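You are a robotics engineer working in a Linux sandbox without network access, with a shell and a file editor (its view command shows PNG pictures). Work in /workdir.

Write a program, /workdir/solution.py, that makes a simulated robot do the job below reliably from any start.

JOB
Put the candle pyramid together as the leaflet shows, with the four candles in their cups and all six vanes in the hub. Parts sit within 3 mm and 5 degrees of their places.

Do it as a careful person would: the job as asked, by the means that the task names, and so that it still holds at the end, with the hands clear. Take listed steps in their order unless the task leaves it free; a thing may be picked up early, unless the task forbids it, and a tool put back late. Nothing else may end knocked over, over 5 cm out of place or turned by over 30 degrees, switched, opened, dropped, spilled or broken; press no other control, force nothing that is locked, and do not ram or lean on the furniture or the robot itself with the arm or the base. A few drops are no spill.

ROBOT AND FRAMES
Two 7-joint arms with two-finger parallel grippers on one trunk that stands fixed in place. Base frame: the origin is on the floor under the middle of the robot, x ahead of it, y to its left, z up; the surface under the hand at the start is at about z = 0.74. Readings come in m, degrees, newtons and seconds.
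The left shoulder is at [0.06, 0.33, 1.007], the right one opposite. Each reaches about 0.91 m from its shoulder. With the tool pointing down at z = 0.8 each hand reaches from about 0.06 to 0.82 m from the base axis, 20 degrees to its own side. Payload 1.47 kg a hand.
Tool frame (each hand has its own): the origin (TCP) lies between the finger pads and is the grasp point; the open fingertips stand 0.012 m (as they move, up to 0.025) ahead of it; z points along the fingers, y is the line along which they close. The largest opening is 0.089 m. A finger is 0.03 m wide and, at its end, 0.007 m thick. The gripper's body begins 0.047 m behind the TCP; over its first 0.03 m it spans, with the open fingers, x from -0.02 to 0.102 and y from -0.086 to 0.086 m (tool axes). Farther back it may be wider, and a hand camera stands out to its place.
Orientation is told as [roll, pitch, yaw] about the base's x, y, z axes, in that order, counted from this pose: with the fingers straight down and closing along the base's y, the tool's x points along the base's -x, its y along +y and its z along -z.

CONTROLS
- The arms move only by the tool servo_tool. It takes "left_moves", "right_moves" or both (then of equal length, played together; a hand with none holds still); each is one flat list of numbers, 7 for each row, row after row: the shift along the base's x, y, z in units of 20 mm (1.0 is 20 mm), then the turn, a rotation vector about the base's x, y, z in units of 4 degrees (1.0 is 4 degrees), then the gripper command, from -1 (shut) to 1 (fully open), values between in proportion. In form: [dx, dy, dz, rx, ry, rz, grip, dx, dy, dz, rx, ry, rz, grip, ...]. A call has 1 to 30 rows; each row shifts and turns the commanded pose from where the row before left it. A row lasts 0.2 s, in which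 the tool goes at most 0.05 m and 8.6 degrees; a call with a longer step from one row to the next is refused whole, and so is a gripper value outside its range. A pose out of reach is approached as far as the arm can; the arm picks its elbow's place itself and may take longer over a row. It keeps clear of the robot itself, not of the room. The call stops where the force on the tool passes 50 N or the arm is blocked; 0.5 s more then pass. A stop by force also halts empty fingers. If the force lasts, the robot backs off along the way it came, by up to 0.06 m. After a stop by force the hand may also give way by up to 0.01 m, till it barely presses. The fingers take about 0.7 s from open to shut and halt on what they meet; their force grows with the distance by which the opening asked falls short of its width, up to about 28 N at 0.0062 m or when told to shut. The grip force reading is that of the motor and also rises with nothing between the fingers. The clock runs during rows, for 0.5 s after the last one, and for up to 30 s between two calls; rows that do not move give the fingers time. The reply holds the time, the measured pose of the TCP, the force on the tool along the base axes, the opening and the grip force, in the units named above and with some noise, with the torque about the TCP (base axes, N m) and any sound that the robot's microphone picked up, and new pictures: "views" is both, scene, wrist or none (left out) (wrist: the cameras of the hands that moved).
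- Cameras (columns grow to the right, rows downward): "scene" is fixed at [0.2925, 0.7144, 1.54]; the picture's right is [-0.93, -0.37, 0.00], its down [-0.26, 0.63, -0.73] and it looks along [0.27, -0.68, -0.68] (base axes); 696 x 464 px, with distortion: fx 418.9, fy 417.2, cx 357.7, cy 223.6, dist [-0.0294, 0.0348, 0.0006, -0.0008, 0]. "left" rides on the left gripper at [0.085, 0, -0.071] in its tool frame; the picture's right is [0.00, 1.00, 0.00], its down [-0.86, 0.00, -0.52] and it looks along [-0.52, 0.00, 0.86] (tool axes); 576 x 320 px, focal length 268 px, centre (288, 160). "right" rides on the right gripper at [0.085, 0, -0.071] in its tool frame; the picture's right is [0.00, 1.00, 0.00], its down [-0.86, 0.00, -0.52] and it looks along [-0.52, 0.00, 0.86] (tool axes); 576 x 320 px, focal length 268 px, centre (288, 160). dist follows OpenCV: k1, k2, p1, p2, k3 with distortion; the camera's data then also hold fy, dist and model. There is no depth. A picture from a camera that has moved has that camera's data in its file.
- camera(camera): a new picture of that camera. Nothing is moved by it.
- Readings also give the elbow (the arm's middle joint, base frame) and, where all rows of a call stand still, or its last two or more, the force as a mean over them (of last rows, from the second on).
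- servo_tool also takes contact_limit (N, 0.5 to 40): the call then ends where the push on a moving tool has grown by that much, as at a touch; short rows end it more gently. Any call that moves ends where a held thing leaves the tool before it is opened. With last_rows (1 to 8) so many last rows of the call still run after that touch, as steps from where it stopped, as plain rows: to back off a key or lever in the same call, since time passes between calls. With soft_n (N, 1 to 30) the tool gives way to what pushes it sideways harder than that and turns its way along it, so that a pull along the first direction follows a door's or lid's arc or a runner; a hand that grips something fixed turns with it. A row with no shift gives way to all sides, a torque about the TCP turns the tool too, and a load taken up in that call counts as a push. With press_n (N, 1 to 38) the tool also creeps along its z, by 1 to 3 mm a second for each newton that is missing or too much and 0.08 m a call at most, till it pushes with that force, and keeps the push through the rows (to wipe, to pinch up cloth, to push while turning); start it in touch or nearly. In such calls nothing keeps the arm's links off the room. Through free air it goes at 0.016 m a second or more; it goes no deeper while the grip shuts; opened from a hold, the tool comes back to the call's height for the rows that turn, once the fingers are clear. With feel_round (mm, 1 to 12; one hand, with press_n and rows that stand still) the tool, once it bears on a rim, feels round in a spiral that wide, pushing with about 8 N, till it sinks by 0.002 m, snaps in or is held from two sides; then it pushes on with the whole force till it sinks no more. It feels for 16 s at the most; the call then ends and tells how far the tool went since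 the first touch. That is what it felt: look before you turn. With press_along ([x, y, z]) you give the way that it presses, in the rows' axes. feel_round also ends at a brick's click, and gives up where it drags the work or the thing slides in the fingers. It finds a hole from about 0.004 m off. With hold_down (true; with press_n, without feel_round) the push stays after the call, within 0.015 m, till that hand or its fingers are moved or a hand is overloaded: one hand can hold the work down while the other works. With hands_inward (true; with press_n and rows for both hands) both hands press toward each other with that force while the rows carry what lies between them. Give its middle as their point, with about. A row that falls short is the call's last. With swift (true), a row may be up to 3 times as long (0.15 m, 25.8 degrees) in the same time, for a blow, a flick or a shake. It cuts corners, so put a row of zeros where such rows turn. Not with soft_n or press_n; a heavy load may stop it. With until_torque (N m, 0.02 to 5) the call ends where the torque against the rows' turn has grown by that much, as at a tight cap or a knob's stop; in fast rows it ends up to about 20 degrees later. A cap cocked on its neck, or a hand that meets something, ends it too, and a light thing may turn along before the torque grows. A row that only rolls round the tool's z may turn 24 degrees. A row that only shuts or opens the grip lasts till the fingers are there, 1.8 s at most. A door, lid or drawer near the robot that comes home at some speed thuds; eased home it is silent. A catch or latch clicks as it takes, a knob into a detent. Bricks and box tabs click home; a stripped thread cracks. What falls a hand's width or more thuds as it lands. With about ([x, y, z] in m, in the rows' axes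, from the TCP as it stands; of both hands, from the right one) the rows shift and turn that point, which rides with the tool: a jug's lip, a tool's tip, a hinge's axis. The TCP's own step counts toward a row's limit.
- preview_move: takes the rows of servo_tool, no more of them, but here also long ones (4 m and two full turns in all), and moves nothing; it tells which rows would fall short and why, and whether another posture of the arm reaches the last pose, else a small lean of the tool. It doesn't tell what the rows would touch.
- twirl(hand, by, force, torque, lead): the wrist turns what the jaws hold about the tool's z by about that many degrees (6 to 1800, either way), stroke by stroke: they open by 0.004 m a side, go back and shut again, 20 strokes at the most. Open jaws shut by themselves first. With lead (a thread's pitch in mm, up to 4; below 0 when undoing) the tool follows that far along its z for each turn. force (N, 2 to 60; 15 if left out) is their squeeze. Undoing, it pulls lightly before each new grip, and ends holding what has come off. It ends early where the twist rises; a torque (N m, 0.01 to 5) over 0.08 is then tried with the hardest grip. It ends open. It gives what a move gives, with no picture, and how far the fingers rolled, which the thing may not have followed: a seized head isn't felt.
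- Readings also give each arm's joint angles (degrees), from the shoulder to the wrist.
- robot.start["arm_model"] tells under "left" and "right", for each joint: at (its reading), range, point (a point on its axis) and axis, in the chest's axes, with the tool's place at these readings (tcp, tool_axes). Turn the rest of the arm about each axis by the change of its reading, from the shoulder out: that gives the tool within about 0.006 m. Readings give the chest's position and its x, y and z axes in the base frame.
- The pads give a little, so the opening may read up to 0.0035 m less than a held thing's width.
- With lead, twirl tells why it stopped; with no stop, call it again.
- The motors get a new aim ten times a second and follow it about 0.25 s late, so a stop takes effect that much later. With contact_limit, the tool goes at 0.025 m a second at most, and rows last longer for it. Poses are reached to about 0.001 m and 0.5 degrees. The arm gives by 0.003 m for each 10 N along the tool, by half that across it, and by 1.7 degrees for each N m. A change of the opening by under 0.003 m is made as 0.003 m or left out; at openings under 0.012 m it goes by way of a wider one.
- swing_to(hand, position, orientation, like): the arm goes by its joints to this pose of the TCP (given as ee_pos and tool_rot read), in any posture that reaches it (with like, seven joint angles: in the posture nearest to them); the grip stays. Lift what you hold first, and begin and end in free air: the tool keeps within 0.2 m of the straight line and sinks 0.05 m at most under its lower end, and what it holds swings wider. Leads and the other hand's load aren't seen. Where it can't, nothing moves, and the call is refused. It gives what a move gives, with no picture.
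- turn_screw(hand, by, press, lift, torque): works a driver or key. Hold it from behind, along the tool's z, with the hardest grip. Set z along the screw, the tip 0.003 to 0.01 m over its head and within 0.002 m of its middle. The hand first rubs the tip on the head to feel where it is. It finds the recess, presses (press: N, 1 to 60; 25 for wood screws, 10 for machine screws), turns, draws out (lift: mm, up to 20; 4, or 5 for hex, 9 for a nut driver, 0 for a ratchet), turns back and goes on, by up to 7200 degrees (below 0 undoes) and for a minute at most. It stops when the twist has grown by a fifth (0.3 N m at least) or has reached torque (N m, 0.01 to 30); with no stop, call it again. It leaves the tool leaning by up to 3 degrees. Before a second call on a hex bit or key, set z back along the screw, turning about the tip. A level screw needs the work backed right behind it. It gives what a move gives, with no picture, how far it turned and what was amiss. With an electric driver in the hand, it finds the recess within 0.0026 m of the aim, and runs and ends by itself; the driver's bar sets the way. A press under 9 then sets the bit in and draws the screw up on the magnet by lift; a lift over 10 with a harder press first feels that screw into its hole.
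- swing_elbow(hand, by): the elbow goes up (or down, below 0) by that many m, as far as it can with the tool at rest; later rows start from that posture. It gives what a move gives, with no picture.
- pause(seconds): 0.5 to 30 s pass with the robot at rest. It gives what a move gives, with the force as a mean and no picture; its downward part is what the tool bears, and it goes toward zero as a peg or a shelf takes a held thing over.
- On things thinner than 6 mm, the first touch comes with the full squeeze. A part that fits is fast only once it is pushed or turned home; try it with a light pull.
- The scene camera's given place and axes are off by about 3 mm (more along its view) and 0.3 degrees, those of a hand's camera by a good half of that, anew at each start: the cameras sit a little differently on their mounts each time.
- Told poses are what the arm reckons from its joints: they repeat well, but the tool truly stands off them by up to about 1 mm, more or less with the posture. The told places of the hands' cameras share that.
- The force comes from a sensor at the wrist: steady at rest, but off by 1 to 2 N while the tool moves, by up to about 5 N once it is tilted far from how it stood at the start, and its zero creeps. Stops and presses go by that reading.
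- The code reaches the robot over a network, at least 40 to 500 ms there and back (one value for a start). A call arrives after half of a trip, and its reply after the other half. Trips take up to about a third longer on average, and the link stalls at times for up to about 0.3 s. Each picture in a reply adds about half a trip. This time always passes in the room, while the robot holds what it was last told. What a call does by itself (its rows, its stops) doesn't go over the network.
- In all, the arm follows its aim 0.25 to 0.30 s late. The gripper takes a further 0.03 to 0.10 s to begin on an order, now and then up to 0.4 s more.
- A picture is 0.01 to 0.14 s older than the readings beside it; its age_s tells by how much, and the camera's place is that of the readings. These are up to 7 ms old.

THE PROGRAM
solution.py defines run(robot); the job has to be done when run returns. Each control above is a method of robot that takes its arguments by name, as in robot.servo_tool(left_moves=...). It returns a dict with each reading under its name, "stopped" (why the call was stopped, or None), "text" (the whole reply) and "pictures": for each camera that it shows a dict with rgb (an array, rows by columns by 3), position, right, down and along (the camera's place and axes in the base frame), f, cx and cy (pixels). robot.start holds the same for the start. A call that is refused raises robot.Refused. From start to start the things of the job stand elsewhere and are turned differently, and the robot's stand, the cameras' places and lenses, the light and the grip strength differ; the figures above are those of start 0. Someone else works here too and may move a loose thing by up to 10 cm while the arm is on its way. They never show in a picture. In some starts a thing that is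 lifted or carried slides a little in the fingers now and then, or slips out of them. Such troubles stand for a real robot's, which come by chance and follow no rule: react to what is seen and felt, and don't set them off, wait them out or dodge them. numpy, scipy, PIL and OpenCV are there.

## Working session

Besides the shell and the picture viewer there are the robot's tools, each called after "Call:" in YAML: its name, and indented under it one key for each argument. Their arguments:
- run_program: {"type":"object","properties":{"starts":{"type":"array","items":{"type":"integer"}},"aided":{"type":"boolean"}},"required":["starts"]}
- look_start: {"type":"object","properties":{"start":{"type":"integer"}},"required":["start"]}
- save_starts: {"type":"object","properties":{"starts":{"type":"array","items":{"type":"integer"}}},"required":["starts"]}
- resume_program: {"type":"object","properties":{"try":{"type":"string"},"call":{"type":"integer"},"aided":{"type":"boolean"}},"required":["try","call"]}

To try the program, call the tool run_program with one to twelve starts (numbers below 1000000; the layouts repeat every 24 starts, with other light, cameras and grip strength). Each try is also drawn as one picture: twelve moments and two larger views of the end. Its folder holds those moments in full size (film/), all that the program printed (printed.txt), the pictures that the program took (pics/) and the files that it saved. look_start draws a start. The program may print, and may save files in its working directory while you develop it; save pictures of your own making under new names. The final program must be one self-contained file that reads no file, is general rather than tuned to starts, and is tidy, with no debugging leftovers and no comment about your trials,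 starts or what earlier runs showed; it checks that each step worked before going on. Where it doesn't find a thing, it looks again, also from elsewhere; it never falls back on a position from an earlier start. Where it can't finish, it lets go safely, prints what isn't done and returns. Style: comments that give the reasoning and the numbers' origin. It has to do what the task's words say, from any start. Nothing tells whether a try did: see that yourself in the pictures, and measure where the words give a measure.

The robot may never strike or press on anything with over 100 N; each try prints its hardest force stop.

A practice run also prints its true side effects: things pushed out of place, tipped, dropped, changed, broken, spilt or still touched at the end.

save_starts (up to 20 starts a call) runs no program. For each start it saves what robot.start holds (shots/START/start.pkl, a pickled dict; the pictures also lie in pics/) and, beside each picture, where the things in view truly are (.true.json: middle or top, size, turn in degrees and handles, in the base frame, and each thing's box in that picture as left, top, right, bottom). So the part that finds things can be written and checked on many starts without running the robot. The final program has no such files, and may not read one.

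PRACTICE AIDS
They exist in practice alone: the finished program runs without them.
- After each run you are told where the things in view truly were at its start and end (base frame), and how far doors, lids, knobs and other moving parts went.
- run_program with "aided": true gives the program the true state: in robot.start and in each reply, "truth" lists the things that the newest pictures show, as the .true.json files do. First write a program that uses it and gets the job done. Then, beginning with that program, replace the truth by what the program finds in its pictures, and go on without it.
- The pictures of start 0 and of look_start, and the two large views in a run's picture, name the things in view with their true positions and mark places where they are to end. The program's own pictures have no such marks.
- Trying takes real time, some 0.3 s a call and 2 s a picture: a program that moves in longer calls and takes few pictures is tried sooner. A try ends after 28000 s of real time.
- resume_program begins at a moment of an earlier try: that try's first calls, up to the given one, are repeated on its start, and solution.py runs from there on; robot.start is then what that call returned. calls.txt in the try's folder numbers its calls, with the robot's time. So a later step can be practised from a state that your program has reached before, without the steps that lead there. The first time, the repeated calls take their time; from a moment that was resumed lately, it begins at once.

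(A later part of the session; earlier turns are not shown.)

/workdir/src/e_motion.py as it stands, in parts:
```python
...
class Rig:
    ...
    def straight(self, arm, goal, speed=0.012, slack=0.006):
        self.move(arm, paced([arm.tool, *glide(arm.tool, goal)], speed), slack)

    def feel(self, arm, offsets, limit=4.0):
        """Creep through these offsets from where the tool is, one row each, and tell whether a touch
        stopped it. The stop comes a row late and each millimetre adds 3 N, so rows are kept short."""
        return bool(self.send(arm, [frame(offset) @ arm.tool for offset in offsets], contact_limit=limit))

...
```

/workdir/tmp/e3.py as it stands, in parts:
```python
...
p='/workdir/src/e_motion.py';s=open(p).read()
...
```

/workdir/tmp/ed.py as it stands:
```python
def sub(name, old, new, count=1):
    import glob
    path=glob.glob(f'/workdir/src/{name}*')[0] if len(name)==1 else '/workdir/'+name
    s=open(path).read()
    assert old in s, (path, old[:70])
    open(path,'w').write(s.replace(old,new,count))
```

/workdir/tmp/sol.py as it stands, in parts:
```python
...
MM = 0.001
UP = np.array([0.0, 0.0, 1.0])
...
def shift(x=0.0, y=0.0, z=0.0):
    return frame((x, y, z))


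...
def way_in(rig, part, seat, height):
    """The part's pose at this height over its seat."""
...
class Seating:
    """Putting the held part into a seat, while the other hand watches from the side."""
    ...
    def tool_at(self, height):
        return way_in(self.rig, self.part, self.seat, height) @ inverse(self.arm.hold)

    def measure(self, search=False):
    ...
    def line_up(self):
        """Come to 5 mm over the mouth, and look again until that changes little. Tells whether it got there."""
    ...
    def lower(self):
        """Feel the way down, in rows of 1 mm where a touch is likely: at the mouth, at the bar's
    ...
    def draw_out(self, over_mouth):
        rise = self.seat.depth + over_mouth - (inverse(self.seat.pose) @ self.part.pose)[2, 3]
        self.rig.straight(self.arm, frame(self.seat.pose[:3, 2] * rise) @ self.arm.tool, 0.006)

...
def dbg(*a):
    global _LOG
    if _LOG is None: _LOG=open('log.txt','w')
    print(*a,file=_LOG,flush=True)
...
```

```bash
cd /workdir && grep mount runs/022*/log.txt; awk '/^take tree/{f=1} f{print NR": "$0} /SEATED tree/{exit}' runs/022_start28/log.txt | grep -v "base  " | cut -c1-150; grep -h "lowered" runs/02[012]*/log.txt | awk '{gsub(/[\[\],]/," "); if ($4>3) print}' | wc -l
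```

```text
runs/022_start27/log.txt:mount right [1.7, -0.4, 3.1, 0.0, 0.0, 0.1] 0.75
runs/022_start27/log.txt:mount left [-1.3, -2.3, -1.9, 0.0, 0.0, -0.1] 0.79
runs/022_start28/log.txt:mount right [-2.2, 0.0, -1.6, 0.1, 0.2, -0.1] 0.78
runs/022_start28/log.txt:mount left [-1.1, -0.5, 1.2, -0.2, 0.2, -0.1] 0.71
runs/022_start29/log.txt:mount right [0.6, -0.2, 4.1, -0.1, 0.1, 0.0] 0.71
runs/022_start29/log.txt:mount left [-1.9, -0.5, 0.1, 0.0, 0.0, 0.0] 0.71
runs/022_start31/log.txt:mount right [-1.8, 1.4, -0.1, 0.2, 0.1, 0.1] 0.60
runs/022_start31/log.txt:mount left [-1.6, 0.6, 1.5, -0.1, 0.0, 0.0] 0.69
runs/022_start38/log.txt:mount right [0.9, -1.0, 0.3, -0.2, 0.2, 0.1] 0.70
runs/022_start38/log.txt:mount left [-1.6, 0.8, -4.8, 0.2, -0.1, -0.3] 0.78
runs/022_start39/log.txt:mount right [2.1, 0.0, -0.1, 0.2, 0.1, 0.0] 0.57
runs/022_start39/log.txt:mount left [-1.6, -1.7, 0.9, 0.1, 0.1, 0.0] 0.74
190: take tree right price 1.9 grip [-4.7, -4.7, 64.3, -52.4, 126.5, 21.7] w 32  
191:     fit 6 views [22] offs []
192:        tree      sup 0.83 n 252 fill 0.94 d [1.3, 0.3, 1.0, -0.2, 0.2, 0.0] T [0.1, 0.1, 0.9] tilt 0.3/0.0
193:          rows right 6 err [0.5, -0.1, 0.1, 0.1, 0.1, -0.2] F [ 0.5  0.  -0.9] w 54.1 ELB [ 37.  69. -12.]  t 160.5
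194:          rows right 12 err [-0.2, -0.1, -0.8, 0.0, -0.1, 0.0] F [ 0.5  0.  -1. ] w 54.1 ELB [ 37.  84. -17.]  t 163.7
195:          rows right 3 err [0.1, 0.0, -0.2, 0.0, 0.0, 0.0] F [ 0.5  0.  -0.9] w 31.2 ELB [ 37.  84. -18.]  t 165.5
196:          rows right 9 err [-0.1, -0.2, 0.1, 0.0, 0.0, 0.0] F [ 0.3  0.  -1.2] w 31.2   t 168.1
197:    weight tree 0.40 False
198:          rows right 20 err [-0.3, 0.6, -1.3, 0.2, 0.0, 0.1] F [ 1.5  0.7 -0.4] w 31.2   t 175.4
199:          rows left 30 err [-0.8, -1.1, -1.7, -0.1, -0.1, 0.1] F [ 0.  -0.6  0.4] w 88.9 ELB [-68. -26.  -8.]  t 183.4
200:          rows left 9 err [-0.5, 0.7, 0.4, 0.2, 0.3, -0.1] F [ 0.1 -0.1  0.1] w 88.9   t 186.2
201:     fit 7 views [23, 24] offs [[0.8, -0.2, -0.2]]
202:        tree      sup 0.81 n 430 fill 0.81 d [0.5, -0.2, -0.6, -0.1, -0.2, 0.1] T [0.7, -0.3, 0.1] tilt 0.4/0.0
203:        turntable sup 0.77 n 170 fill 0.67 d [0.0, 0.0, 0.1, -0.2, 0.0, 0.0] T [0.5, 0.3, -0.3] tilt 0.2/0.0
205:          rows right 7 err [0.1, 0.4, 0.2, 0.0, 0.1, -0.3] F [ 1.5  0.7 -0.5] w 31.2   t 189.5
206:     fit 8 views [25, 26] offs [[1.1, -0.4, -0.2]]
207:        tree      sup 0.84 n 424 fill 0.81 d [-0.1, 0.0, -0.1, 0.0, -0.2, 0.0] T [-0.3, 0.2, 0.6] tilt 0.3/0.0
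208:        turntable sup 0.83 n 144 fill 0.67 d [0.0, 0.0, 0.0, -0.2, -0.2, 0.0] T [0.4, 0.5, -0.5] tilt 0.3/0.0
210:          rows right 30 err [-39.9, -1.3, -42.2, -0.5, 0.1, 0.2] F [ 1.9 -0.1  0.6] w 31.2  stopped in row 11 (right hand): the force on the tool 
211:    lowered: [-0.6, -1.0, 160.1, 0.1, 0.5, 0.4] F [ 1.9 -0.1  0.6]
212:          rows right 2 err [-1.1, 0.3, 0.7, 0.1, -0.1, -0.1] F [ 1.9  0.  -0.4] w 31.2   t 194.7
213:     fit 9 views [27, 28] offs [[1.0, 0.1, -0.2]]
214:        tree      sup 0.83 n 426 fill 0.80 d [0.2, -0.1, -0.3, 0.0, 0.1, 0.0] T [0.1, 0.1, 0.9] tilt 0.1/0.0
215:        turntable sup 0.88 n 140 fill 0.67 d [0.0, 0.0, 0.0, -0.1, -0.2, 0.0] T [0.3, 0.2, -0.5] tilt 0.3/0.0
217:    measured [0.2, 0.0, 161.4, 0.0, 0.3, 0.5] F [ 1.9  0.  -0.4]
218:          rows right 5 err [0.1, -0.1, -0.2, 0.1, 0.1, 0.1] F [ 1.4  0.6 -0.6] w 31.2   t 197.4
219:          rows right 4 err [0.1, -0.3, 0.4, 0.3, -0.2, 0.0] F [ 1.5  0.5 -0.5] w 31.2   t 199.0
220:     fit 10 views [29, 30] offs [[1.0, 0.1, -0.2]]
221:        tree      sup 0.83 n 427 fill 0.82 d [-0.1, 0.1, 0.3, 0.0, -0.1, 0.0] T [0.1, 0.3, 0.0] tilt 0.6/1.0
222:        turntable sup 0.85 n 144 fill 0.67 d [0.0, 0.0, 0.0, -0.2, -0.2, 0.0] T [0.4, 0.2, -0.5] tilt 0.2/0.0
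224:          rows right 30 err [-38.5, -0.6, -40.6, -0.5, 0.0, 0.1] F [ 2.7 -0.8 -0.1] w 31.2  stopped in row 14 (right hand): the force on the tool 
225:    lowered: [-1.3, -0.7, 157.9, 0.5, -0.1, 0.0] F [ 2.7 -0.8 -0.1]
226:          rows right 2 err [-1.2, 0.8, 0.3, 0.1, -0.1, -0.5] F [ 3.1 -0.2 -0.1] w 31.2   t 204.7
227:     fit 11 views [31, 32] offs [[0.7, -0.2, 0.1]]
228:        tree      sup 0.84 n 428 fill 0.80 d [0.4, -0.1, -0.1, 0.0, 0.2, 0.0] T [0.3, -0.3, -0.1] tilt 0.6/1.0
229:        turntable sup 0.92 n 138 fill 0.67 d [0.0, 0.0, 0.0, -0.1, -0.5, 0.0] T [0.3, -0.2, -0.5] tilt 0.5/0.0
231:    measured [-0.2, 0.5, 159.4, -0.2, -0.1, 0.3] F [ 3.1 -0.2 -0.1]
232:          rows right 5 err [0.4, -0.1, 0.3, 0.3, 0.1, 0.1] F [ 1.3  0.6 -0.6] w 31.2   t 207.5
233:          rows right 4 err [-0.6, 0.6, 0.0, -0.1, 0.2, 0.1] F [ 1.4  0.5 -0.7] w 31.2   t 209.2
234:     fit 12 views [33, 34] offs [[1.3, 0.1, -0.3]]
235:        tree      sup 0.84 n 426 fill 0.82 d [-0.2, -0.1, -0.2, -0.1, -0.2, 0.0] T [0.4, -0.2, 0.1] tilt 0.4/0.0
236:        turntable sup 0.86 n 148 fill 0.67 d [0.0, 0.0, 0.0, -0.2, -0.4, 0.0] T [0.3, -0.4, -0.5] tilt 0.5/0.0
238:          rows right 30 err [-35.6, -1.4, -37.9, -0.3, -0.1, -0.1] F [ 2.5 -1.  -0.4] w 31.2  stopped in row 15 (right hand): the force on the too
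239:    lowered: [-0.1, -1.6, 153.9, 0.4, 0.2, 0.2] F [ 2.5 -1.  -0.4]
240:          rows right 2 err [-1.3, 1.0, 0.4, 0.2, -0.1, 0.2] F [ 2.9 -0.8 -0.5] w 31.2   t 215.1
241:     fit 13 views [35, 36] offs [[0.7, -0.1, -0.3]]
242:        tree      sup 0.85 n 425 fill 0.81 d [-0.2, 0.0, 0.1, 0.0, 0.2, 0.0] T [0.2, -0.2, 0.1] tilt 0.4/0.0
243:        turntable sup 0.91 n 138 fill 0.67 d [0.0, 0.0, 0.0, -0.4, -0.2, 0.0] T [0.4, 0.1, 0.5] tilt 0.5/0.0
245:    measured [-0.4, -0.7, 155.7, 0.7, 0.2, -0.2] F [ 2.9 -0.8 -0.5]
246:          rows right 6 err [-0.3, -0.3, 0.4, 0.2, 0.1, 0.1] F [ 1.5  0.5 -0.8] w 31.2   t 218.0
247:          rows right 7 err [0.6, -0.1, -0.2, 0.0, 0.0, 0.0] F [ 1.4  0.5 -0.7] w 31.2   t 220.2
248:          rows left 30 err [-0.7, 1.0, 0.4, 0.0, -0.2, -0.2] F [ 0.  -0.4  0.2] w 88.9   t 228.0
249:          rows left 9 err [0.5, 0.2, 0.0, -0.1, 0.1, 0.1] F [-0.2 -0.6  0. ] w 88.9   t 230.9
250:          rows right 8 err [0.4, -0.5, -0.5, 0.1, -0.1, 0.0] F [1.9 0.7 0.1] w 31.2   t 233.7
251:          rows left 17 err [-0.3, 0.0, -0.1, 0.1, 0.3, 0.1] F [-0.1 -0.2 -0.2] w 88.9   t 238.4
252:     fit 14 views [37, 38] offs [[-0.6, -0.6, -0.2]]
253:        tree      sup 0.78 n 444 fill 0.79 d [-0.2, 0.5, 0.4, 0.0, 0.0, 0.0] T [0.1, -0.6, 0.4] tilt 0.5/1.0
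254:        turntable sup 0.67 n 168 fill 0.67 d [0.0, 0.0, 0.1, -0.1, -0.2, 0.0] T [0.0, -0.1, 0.8] tilt 0.2/0.0
256:          rows right 7 err [-0.7, 0.5, 0.3, 0.3, 0.2, -0.1] F [1.7 0.8 0.3] w 31.2   t 241.6
257:     fit 15 views [39, 40] offs [[-0.6, -0.2, 0.1]]
258:        tree      sup 0.84 n 437 fill 0.80 d [0.1, -0.6, -0.4, 0.0, -0.1, -0.1] T [0.7, -0.1, 0.3] tilt 0.6/1.0
259:        turntable sup 0.77 n 146 fill 0.67 d [0.0, 0.0, 0.0, 0.0, -0.2, 0.0] T [0.2, -0.1, 0.5] tilt 0.2/0.0
261:          rows right 30 err [0.6, -0.1, 0.2, -0.3, -0.2, 0.3] F [1.7 0.8 0.3] w 31.2   t 249.3
262:          rows right 30 err [0.5, 0.1, -0.4, -0.1, 0.0, -0.1] F [1.7 1.  0.3] w 31.2   t 256.1
263:          rows right 9 err [-2.5, -0.1, -2.7, -0.1, 0.0, -0.1] F [1.7 0.7 1. ] w 31.2  stopped in row 9 (right hand): the force on the tool change
264:    lowered: [-0.1, -0.1, 0.7, -0.4, -0.2, 0.0] F [1.7 0.7 1. ]
265:          rows right 2 err [0.1, -0.1, 0.2, 0.0, 0.1, 0.0] F [1.7 0.7 0.4] w 31.2   t 259.8
266:     fit 16 views [41, 42] offs [[-0.8, 0.0, -0.1]]
267:        tree      sup 0.79 n 276 fill 0.79 d [0.1, 0.4, -0.2, 0.1, -0.1, 0.0] T [-0.2, -0.6, 0.9] tilt 0.6/1.0
268:        turntable sup 0.74 n 207 fill 0.90 d [0.2, 0.1, 0.0, 0.0, -0.2, 0.0] T [0.1, -0.2, 0.6] tilt 0.2/0.0
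270:    measured [-0.3, -0.1, 1.3, -0.5, -0.3, 0.5] F [1.7 0.7 0.4]
271:          rows right 3 err [-0.1, -0.1, 0.0, 0.0, -0.1, 0.0] F [1.7 0.7 0.7] w 49.9   t 262.3
272:          rows right 11 err [0.0, 0.6, 0.1, 0.0, 0.1, 0.0] F [1.6 0.6 0.6] w 49.9   t 265.3
273:     fit 17 views [43, 44] offs [[-0.2, -0.4, -0.2]]
274:        tree      sup 0.77 n 277 fill 0.96 d [-0.1, 0.1, 0.0, -0.2, 0.1, 0.0] T [-0.1, 0.2, 0.7] tilt 0.2/0.0
275:        turntable sup 0.82 n 265 fill 0.89 d [0.1, 0.0, -0.1, 0.1, 0.0, 0.0] T [0.1, 0.2, 0.7] tilt 0.1/0.0
277:    SEATED tree [-0.1, 0.1, 0.0, -0.2, 0.1, 0.0] 0.7684141
18
```

```bash
cd /workdir && python3 - <<'EOF'
import sys
sys.path.insert(0,'/workdir/tmp')
from ed import sub
sub('h',"    def lower(self):","    def lower(self, limit):")
sub('h','''        self.rig.feel(self.arm, [(way_in(self.rig, self.part, self.seat, height) - self.part.pose)[:3, 3] for height in heights])
''','''        offsets = [(way_in(self.rig, self.part, self.seat, height) - self.part.pose)[:3, 3] for height in heights]
        self.rig.feel(self.arm, offsets, limit)
''')
sub('h','''        for _ in range(3):
            if not self.line_up():
                break
            self.lower()''','''        for limit in (4.0, 8.0, 12.0):  # newtons; a part that is a little off needs a push to slide down the chamfer
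            if not self.line_up():
                break
            self.lower(limit)''')
EOF
grep -n "CHECKPOINT\|^take" runs/022_start28/log.txt | head -5;  grep -n "CHECKPOINT\|^take" runs/022_start27/log.txt | head -6; python3 build.py --resume runs/022_start28 2; python3 - <<'EOF'
import re,glob
for f in sorted(glob.glob('/workdir/runs/02[012]*/log.txt')):
    take=''
    for l in open(f):
        if l.startswith('take'): take=l.split()[1]
        if 'lowered' in l and float(l.split(',')[2])>3: print(f.split('/')[3],take,l.strip())
EOF
```

```text
3:CHECKPOINT 1 seated 0 t 4.1 cpu 0
150:CHECKPOINT 2 seated 0 t 64.5 cpu 16
152:take turntable right price 2.0 grip [-8.7, 2.3, 203.4, 148.4, -19.5, 85.7] w 6  
183:CHECKPOINT 3 seated 1 t 131.6 cpu 19
190:take tree right price 1.9 grip [-4.7, -4.7, 64.3, -52.4, 126.5, 21.7] w 32  
3:CHECKPOINT 1 seated 0 t 3.7 cpu 0
160:CHECKPOINT 2 seated 0 t 61.6 cpu 19
162:take turntable right price 0.5 grip [-7.0, 0.0, 206.2, 0.0, 135.0, 0.0] w 6  
197:CHECKPOINT 3 seated 1 t 133.1 cpu 21
202:take tree right price 1.7 grip [-1.7, 6.4, 64.3, 85.4, 111.3, -35.4] w 32  
292:CHECKPOINT 4 seated 2 t 271.3 cpu 25
call [['50', '64.5', 's', 'servo_tool']]
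020_start12 candle lowered: [-0.1, 0.1, 10.7, -0.6, -0.8, 0.1] F [ 0.  -0.1  0.5]
020_start13 candle lowered: [0.0, -0.2, 11.0, 0.2, -0.9, -0.1] F [-0.9 -1.2  1.1]
020_start17 bar lowered: [2.6, 1.3, 71.9, 0.6, 0.4, 0.0] F [-0.1 -0.2  1.6]
020_start17 candle lowered: [0.6, 0.1, 12.3, 2.1, -0.5, 0.4] F [0.  0.2 1.9]
020_start17 candle lowered: [0.2, 0.2, 12.1, 4.7, -0.1, 0.0] F [0.2 0.  2. ]
020_start17 candle lowered: [0.2, 0.7, 11.8, 0.5, -0.4, 0.2] F [-1.2  0.7 -1.5]
020_start17 candle lowered: [0.7, -0.2, 5.6, -10.5, 8.7, 0.1] F [-1.5  0.6 -1.7]
020_start17 candle lowered: [-0.3, -0.4, 7.8, -0.1, -0.1, -0.1] F [-1.1  0.9 -1.5]
020_start6 candle lowered: [-0.1, -0.2, 10.3, 0.2, 0.3, -0.2] F [ 0.2 -0.4 -0.3]
020_start6 candle lowered: [0.1, -0.1, 9.7, -0.2, -0.7, -0.3] F [-0.2  0.4 -0.6]
020_start9 candle lowered: [0.1, -0.3, 10.4, -3.6, -2.5, 0.0] F [ 0.6 -0.5  1.3]
020_start9 candle lowered: [0.2, -0.2, 10.8, -2.9, -1.7, 0.0] F [ 0.7 -0.8  1.3]
022_start27 tree lowered: [-1.0, 1.5, 160.1, 0.6, 0.0, 0.3] F [ 0.5 -1.5  0.7]
022_start27 tree lowered: [0.0, 1.7, 157.4, 0.2, -0.9, 0.0] F [ 1.  -1.1  0.8]
022_start27 tree lowered: [-1.2, 0.0, 156.0, 0.2, -0.6, 0.0] F [ 1.  -1.7  0.1]
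022_start28 tree lowered: [-0.6, -1.0, 160.1, 0.1, 0.5, 0.4] F [ 1.9 -0.1  0.6]
022_start28 tree lowered: [-1.3, -0.7, 157.9, 0.5, -0.1, 0.0] F [ 2.7 -0.8 -0.1]
022_start28 tree lowered: [-0.1, -1.6, 153.9, 0.4, 0.2, 0.2] F [ 2.5 -1.  -0.4]
```

```bash
cd /workdir && cat > dev/stop.py <<'EOF'
class _Done(Exception): pass
_cp=checkpoint;_run=run;_first=[]
def checkpoint(rig):
    _cp(rig);n=sum(bool(p.seat) for p in rig.parts);_first.append(n)
    if n>_first[0]: raise _Done()
def run(robot):
    try: _run(robot)
    except _Done: pass
EOF
python3 build.py --resume runs/022_start28 3 dev/stop.py
```

```text
call [['77', '131.6', 's', 'servo_tool']]
```

Call:
resume_program:
  try: "runs/022_start28"
  call: 77
  aided: true

```text
start 28: the program ran to its end; ended at 207 s after 37 calls; force stops 0; side effects: none; picture: runs/024_start28/film.png
truly, at the start (base frame, m): pyramid base middle [0.417, -0.061, 0.764], turned 11.0 degrees; turntable middle [0.803, -0.25, 0.838], turned -5.0 degrees; wooden fir tree middle [0.537, -0.401, 0.777], turned 175.0 degrees; pillar middle [0.693, -0.401, 0.825], turned -117.0 degrees; pillar middle [0.671, -0.446, 0.825], turned -117.0 degrees; bridge bar middle [0.412, 0.208, 0.747], turned -84.0 degrees; candle middle [0.4, -0.351, 0.781], turned -52.0 degrees; candle middle [0.436, -0.323, 0.781], turned -52.0 degrees; candle middle [0.428, -0.387, 0.781], turned -52.0 degrees; candle middle [0.465, -0.359, 0.781], turned -52.0 degrees; vane hub middle [0.508, 0.163, 0.765], turned -110.0 degrees; vane middle [0.723, 0.375, 0.763], turned 0.0 degrees; vane middle [0.688, 0.473, 0.753], turned -23.0 degrees; vane middle [0.504, 0.302, 0.753], turned 52.0 degrees; vane middle [0.723, 0.219, 0.763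], turned 0.0 degrees; vane middle [0.723, 0.167, 0.763], turned 0.0 degrees
truly, at the end (base frame, m): pyramid base middle [0.417, -0.061, 0.764], turned 11.0 degrees; turntable middle [0.417, -0.061, 0.872], turned 62.0 degrees; wooden fir tree middle [0.417, -0.06, 0.855], turned -138.0 degrees; pillar middle [0.693, -0.401, 0.825], turned -117.0 degrees; pillar middle [0.671, -0.446, 0.825], turned -117.0 degrees; bridge bar middle [0.412, 0.208, 0.747], turned -84.0 degrees; candle middle [0.4, -0.351, 0.781], turned -52.0 degrees; candle middle [0.436, -0.323, 0.781], turned -52.0 degrees; candle middle [0.428, -0.387, 0.781], turned -52.0 degrees; candle middle [0.465, -0.359, 0.781], turned -52.0 degrees; vane hub middle [0.508, 0.163, 0.765], turned -110.0 degrees; vane middle [0.723, 0.375, 0.763], turned 0.0 degrees; vane middle [0.688, 0.473, 0.753], turned -23.0 degrees; vane middle [0.504, 0.302, 0.753], turned 52.0 degrees; vane middle [0.723, 0.219, 0.763], turned 0.0 degrees; vane middle [0.723, 0.167, 0.763], turned 0.0 degrees
```

```bash
cd /workdir && grep -v "base  " runs/024_start28/log.txt | cut -c1-150 | sed -n '12,50p'
```

```text
         rows right 3 err [0.9, 0.1, 0.5, 0.0, 0.0, 0.0] F [ 0.4 -0.2 -0.9] w 31.2 ELB [ 38.  86. -18.]  t 163.8
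         rows right 9 err [-1.0, -0.3, -0.3, 0.0, 0.0, 0.0] F [ 0.4  0.1 -1.2] w 31.2 ELB [ 31.  65. -10.]  t 166.5
   weight tree 0.20 False
         rows right 19 err [0.7, 1.2, 0.1, 0.1, -0.2, 0.2] F [ 1.5  0.6 -0.3] w 31.2   t 173.3
         rows left 18 err [-0.6, -0.3, 0.4, 0.2, 0.0, -0.3] F [-0.5 -0.3  0.3] w 88.9   t 178.2
    fit 2 views [2, 3] offs [[-0.2, 0.1, 0.2]]
       tree      sup 0.85 n 413 fill 0.83 d [0.5, -0.3, -1.0, -0.1, 0.0, 0.1] T [-0.2, 0.4, 0.6] tilt 0.3/1.0
       turntable sup 0.72 n 162 fill 0.67 d [0.0, 0.0, -0.4, 0.1, -0.3, 0.0] T [-0.1, 0.3, -1.4] tilt 0.3/0.0
         rows right 7 err [1.0, -0.6, -0.1, 0.0, 0.1, 0.3] F [ 1.6  0.6 -0.4] w 31.2   t 181.6
    fit 3 views [4, 5] offs [[-0.1, 0.2, 0.8]]
       tree      sup 0.84 n 426 fill 0.87 d [0.1, 0.3, 0.3, 0.0, -0.1, 0.1] T [0.3, 0.0, -0.3] tilt 0.4/1.0
       turntable sup 0.82 n 137 fill 0.67 d [0.0, 0.0, 0.0, -0.1, -0.4, 0.0] T [0.1, 0.6, -0.5] tilt 0.4/0.0
         rows right 30 err [0.3, 0.2, -0.3, 0.0, -0.1, -0.6] F [ 1.4  0.6 -0.6] w 31.2   t 189.4
         rows right 30 err [0.3, 0.2, 0.1, -0.1, 0.0, 0.0] F [ 1.4  0.8 -0.5] w 31.2   t 196.2
         rows right 9 err [-2.2, -0.3, -2.5, -0.1, 0.0, 0.0] F [1.5 0.9 0.5] w 31.2  stopped in row 9 (right hand): the force on the tool changed by a
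   lowered: [0.0, -0.3, 0.3, 0.3, 0.4, -0.2] F [1.5 0.9 0.5]
         rows right 2 err [0.3, 0.3, 0.3, 0.0, 0.0, 0.0] F [ 1.4  0.6 -0.5] w 31.2   t 200.2
    fit 4 views [6, 7] offs [[-0.5, 0.1, 0.3]]
       tree      sup 0.83 n 253 fill 0.81 d [-0.6, -0.2, -0.1, 0.0, 0.5, -0.1] T [-0.5, -0.2, 0.9] tilt 0.3/0.0
       turntable sup 0.64 n 209 fill 0.80 d [0.0, 0.1, -0.2, 0.1, 0.0, 0.0] T [0.1, 0.3, 0.8] tilt 0.1/0.0
   measured [0.4, -0.2, 1.1, -0.1, 0.3, 0.0] F [ 1.4  0.6 -0.5]
         rows right 3 err [-0.1, 0.0, -0.1, 0.0, 0.0, 0.0] F [ 1.4  0.6 -0.2] w 49.9   t 202.8
         rows right 11 err [0.1, 0.6, -0.3, 0.0, 0.0, 0.0] F [ 1.5  0.6 -0.2] w 49.9   t 205.9
    fit 5 views [8, 9] offs [[-0.4, -0.4, 0.4]]
       tree      sup 0.84 n 270 fill 0.95 d [0.5, -0.2, 0.1, -0.1, 0.3, 0.0] T [0.5, -0.1, 0.7] tilt 0.3/0.0
       turntable sup 0.65 n 268 fill 0.84 d [0.0, -0.1, -0.2, -0.1, 0.1, 0.0] T [0.0, 0.5, 0.7] tilt 0.1/0.0
   SEATED tree [0.5, -0.2, 0.1, -0.1, 0.3, 0.0] 0.84156406
CHECKPOINT 2 seated 2 t 205.9 cpu 3
```

```bash
cd /workdir && cat > dev/offset.py <<'EOF'
_way_in=way_in
def way_in(rig,part,seat,height):
    return shift(y=0.0012)@_way_in(rig,part,seat,height)
EOF
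python3 build.py --resume runs/022_start28 3 dev/stop.py dev/offset.py
```

```text
call [['77', '131.6', 's', 'servo_tool']]
```

Call:
resume_program:
  try: "runs/022_start28"
  call: 77
  aided: true

```text
start 28: the program ran to its end; ended at 207 s after 37 calls; force stops 0; side effects: none; picture: runs/025_start28/film.png
truly, at the start (base frame, m): pyramid base middle [0.417, -0.061, 0.764], turned 11.0 degrees; turntable middle [0.803, -0.25, 0.838], turned -5.0 degrees; wooden fir tree middle [0.537, -0.401, 0.777], turned 175.0 degrees; pillar middle [0.693, -0.401, 0.825], turned -117.0 degrees; pillar middle [0.671, -0.446, 0.825], turned -117.0 degrees; bridge bar middle [0.412, 0.208, 0.747], turned -84.0 degrees; candle middle [0.4, -0.351, 0.781], turned -52.0 degrees; candle middle [0.436, -0.323, 0.781], turned -52.0 degrees; candle middle [0.428, -0.387, 0.781], turned -52.0 degrees; candle middle [0.465, -0.359, 0.781], turned -52.0 degrees; vane hub middle [0.508, 0.163, 0.765], turned -110.0 degrees; vane middle [0.723, 0.375, 0.763], turned 0.0 degrees; vane middle [0.688, 0.473, 0.753], turned -23.0 degrees; vane middle [0.504, 0.302, 0.753], turned 52.0 degrees; vane middle [0.723, 0.219, 0.763], turned 0.0 degrees; vane middle [0.723, 0.167, 0.763], turned 0.0 degrees
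truly, at the end (base frame, m): pyramid base middle [0.417, -0.061, 0.764], turned 11.0 degrees; turntable middle [0.417, -0.061, 0.872], turned 62.0 degrees; wooden fir tree middle [0.417, -0.06, 0.855], turned -137.0 degrees; pillar middle [0.693, -0.401, 0.825], turned -117.0 degrees; pillar middle [0.671, -0.446, 0.825], turned -117.0 degrees; bridge bar middle [0.412, 0.208, 0.747], turned -84.0 degrees; candle middle [0.4, -0.351, 0.781], turned -52.0 degrees; candle middle [0.436, -0.323, 0.781], turned -52.0 degrees; candle middle [0.428, -0.387, 0.781], turned -52.0 degrees; candle middle [0.465, -0.359, 0.781], turned -52.0 degrees; vane hub middle [0.508, 0.163, 0.765], turned -110.0 degrees; vane middle [0.723, 0.375, 0.763], turned 0.0 degrees; vane middle [0.688, 0.473, 0.753], turned -23.0 degrees; vane middle [0.504, 0.302, 0.753], turned 52.0 degrees; vane middle [0.723, 0.219, 0.763], turned 0.0 degrees; vane middle [0.723, 0.167, 0.763], turned 0.0 degrees
```

```bash
cd /workdir && grep -v "base  \|fit " runs/025_start28/log.txt | cut -c1-130 | sed -n '18,60p'
```

```text
         rows right 7 err [-0.2, 0.3, -0.4, -0.2, 0.0, 0.0] F [ 1.7  0.6 -0.5] w 31.2   t 181.5
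       tree      sup 0.85 n 416 fill 0.86 d [0.4, -0.1, 0.1, 0.1, -0.1, -0.1] T [0.1, -0.2, 0.1] tilt 0.4/1.0
       turntable sup 0.81 n 140 fill 0.67 d [0.0, 0.0, 0.0, 0.3, 0.0, 0.0] T [-0.5, 0.4, -0.5] tilt 0.3/0.0
         rows right 30 err [0.2, -1.2, -0.1, 0.1, 0.0, 0.0] F [ 1.4  0.7 -0.5] w 31.2   t 189.3
         rows right 30 err [0.2, 0.0, 0.3, 0.0, 0.0, 0.0] F [ 1.5  0.5 -0.6] w 31.2   t 196.1
         rows right 9 err [-2.5, -0.5, -2.1, 0.1, 0.0, 0.0] F [1.4 0.8 0.3] w 31.2  stopped in row 9 (right hand): the force on th
   lowered: [1.6, 0.4, 0.2, 0.0, -0.4, 0.1] F [1.4 0.8 0.3]
         rows right 2 err [0.1, -0.1, 0.2, -0.1, 0.0, 0.0] F [ 1.4  0.7 -0.4] w 31.2   t 199.9
       tree      sup 0.82 n 259 fill 0.79 d [-0.4, 0.0, 0.0, -0.1, 1.2, 0.1] T [-0.3, -0.3, 0.8] tilt 0.9/1.0
       turntable sup 0.67 n 207 fill 0.80 d [-0.1, 0.0, -0.3, 0.0, 0.4, 0.0] T [-0.1, 0.0, -0.5] tilt 0.4/1.0
   measured [0.2, 0.5, 1.3, -0.2, 0.4, 0.3] F [ 1.4  0.7 -0.4]
         rows right 3 err [-0.1, 0.0, -0.1, 0.1, 0.0, 0.0] F [ 1.5  0.6 -0.1] w 49.9   t 202.5
         rows right 11 err [0.2, 0.6, 0.0, 0.0, 0.0, 0.0] F [ 1.5  0.6 -0.3] w 49.9   t 205.6
       tree      sup 0.84 n 272 fill 0.90 d [0.0, 0.3, 0.4, -0.3, 0.5, 0.0] T [-0.2, -0.5, 0.8] tilt 0.5/0.0
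       turntable sup 0.76 n 265 fill 0.85 d [-0.1, -0.1, -0.3, -0.1, 0.0, 0.0] T [0.0, 0.1, 0.4] tilt 0.1/0.0
   SEATED tree [0.0, 0.3, 0.4, -0.3, 0.5, 0.0] 0.8365588
CHECKPOINT 2 seated 2 t 205.6 cpu 3
```

```bash
cd /workdir && cat > dev/offset.py <<'EOF'
_put=Seating.put_in
def _test(self):
    self.measure(search=True)
    rig,arm=self.rig,self.arm
    for dx,dy in ((1.5,0),(-1.5,0),(0,-1.5),(0,2.5),(2.5,0),(-2.5,0),(0,-2.5),(0,0)):
        self.line_up()
        for limit in (4.0,8.0,12.0):
            rig.straight(arm,shift(dx*MM,dy*MM)@self.tool_at(self.seat.depth+0.005),0.006)
            F=arm.force
            hs=list(range(1,12))+[14,17,20,23]
            st=rig.feel(arm,[-UP*h*MM for h in hs if h<self.seat.depth/MM+3],limit)
            dbg('TEST',dx,dy,limit,st,((self.part.pose-self.seat.pose)[:3,3]*1000).round(1),(arm.force-F).round(1))
            self.draw_out(0.005)
            if not st: break
    return _put(self)
Seating.put_in=_test
EOF
python3 build.py --resume runs/022_start28 3 dev/stop.py dev/offset.py
```

```text
call [['77', '131.6', 's', 'servo_tool']]
```

Call:
resume_program:
  try: "runs/022_start28"
  call: 77
  aided: true

```text
start 28: the program ran to its end; ended at 4497 s after 2658 calls; force stops 0; side effects: none; picture: runs/026_start28/film.png
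truly, at the start (base frame, m): pyramid base middle [0.417, -0.061, 0.764], turned 11.0 degrees; turntable middle [0.803, -0.25, 0.838], turned -5.0 degrees; wooden fir tree middle [0.537, -0.401, 0.777], turned 175.0 degrees; pillar middle [0.693, -0.401, 0.825], turned -117.0 degrees; pillar middle [0.671, -0.446, 0.825], turned -117.0 degrees; bridge bar middle [0.412, 0.208, 0.747], turned -84.0 degrees; candle middle [0.4, -0.351, 0.781], turned -52.0 degrees; candle middle [0.436, -0.323, 0.781], turned -52.0 degrees; candle middle [0.428, -0.387, 0.781], turned -52.0 degrees; candle middle [0.465, -0.359, 0.781], turned -52.0 degrees; vane hub middle [0.508, 0.163, 0.765], turned -110.0 degrees; vane middle [0.723, 0.375, 0.763], turned 0.0 degrees; vane middle [0.688, 0.473, 0.753], turned -23.0 degrees; vane middle [0.504, 0.302, 0.753], turned 52.0 degrees; vane middle [0.723, 0.219, 0.763], turned 0.0 degrees; vane middle [0.723, 0.167, 0.763], turned 0.0 degrees
truly, at the end (base frame, m): pyramid base middle [0.417, -0.061, 0.764], turned 11.0 degrees; turntable middle [0.418, -0.06, 0.873], turned 67.0 degrees; wooden fir tree middle [0.32, 0.319, 0.777], turned -117.0 degrees; pillar middle [0.693, -0.401, 0.825], turned -117.0 degrees; pillar middle [0.671, -0.446, 0.825], turned -117.0 degrees; bridge bar middle [0.412, 0.208, 0.747], turned -84.0 degrees; candle middle [0.4, -0.351, 0.781], turned -52.0 degrees; candle middle [0.436, -0.323, 0.781], turned -52.0 degrees; candle middle [0.428, -0.387, 0.781], turned -52.0 degrees; candle middle [0.465, -0.359, 0.781], turned -52.0 degrees; vane hub middle [0.508, 0.163, 0.765], turned -110.0 degrees; vane middle [0.723, 0.375, 0.763], turned 0.0 degrees; vane middle [0.688, 0.473, 0.753], turned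 -23.0 degrees; vane middle [0.504, 0.302, 0.753], turned 52.0 degrees; vane middle [0.723, 0.219, 0.763], turned 0.0 degrees; vane middle [0.723, 0.167, 0.763], turned 0.0 degrees
Setback: the tree wouldn't go into its seat.
Setback: the tree wouldn't go into its seat.
Setback: the tree wouldn't go into its seat.
Setback: the tree wouldn't go into its seat.
Setback: the tree wouldn't go into its seat.
Setback: the tree wouldn't go into its seat.
Setback: the tree wouldn't go into its seat.
Setback: the tree wouldn't go into its seat.
Setback: the tree wouldn't go into its seat.
Setback: the right arm didn't get where it was sent (it fell short).
Setback: the tree wouldn't go into its seat.
Not done; still to be put in: 1 x tree, 2 x pillar, 1 x bar, 4 x candle, 1 x hub, 6 x vane.
```

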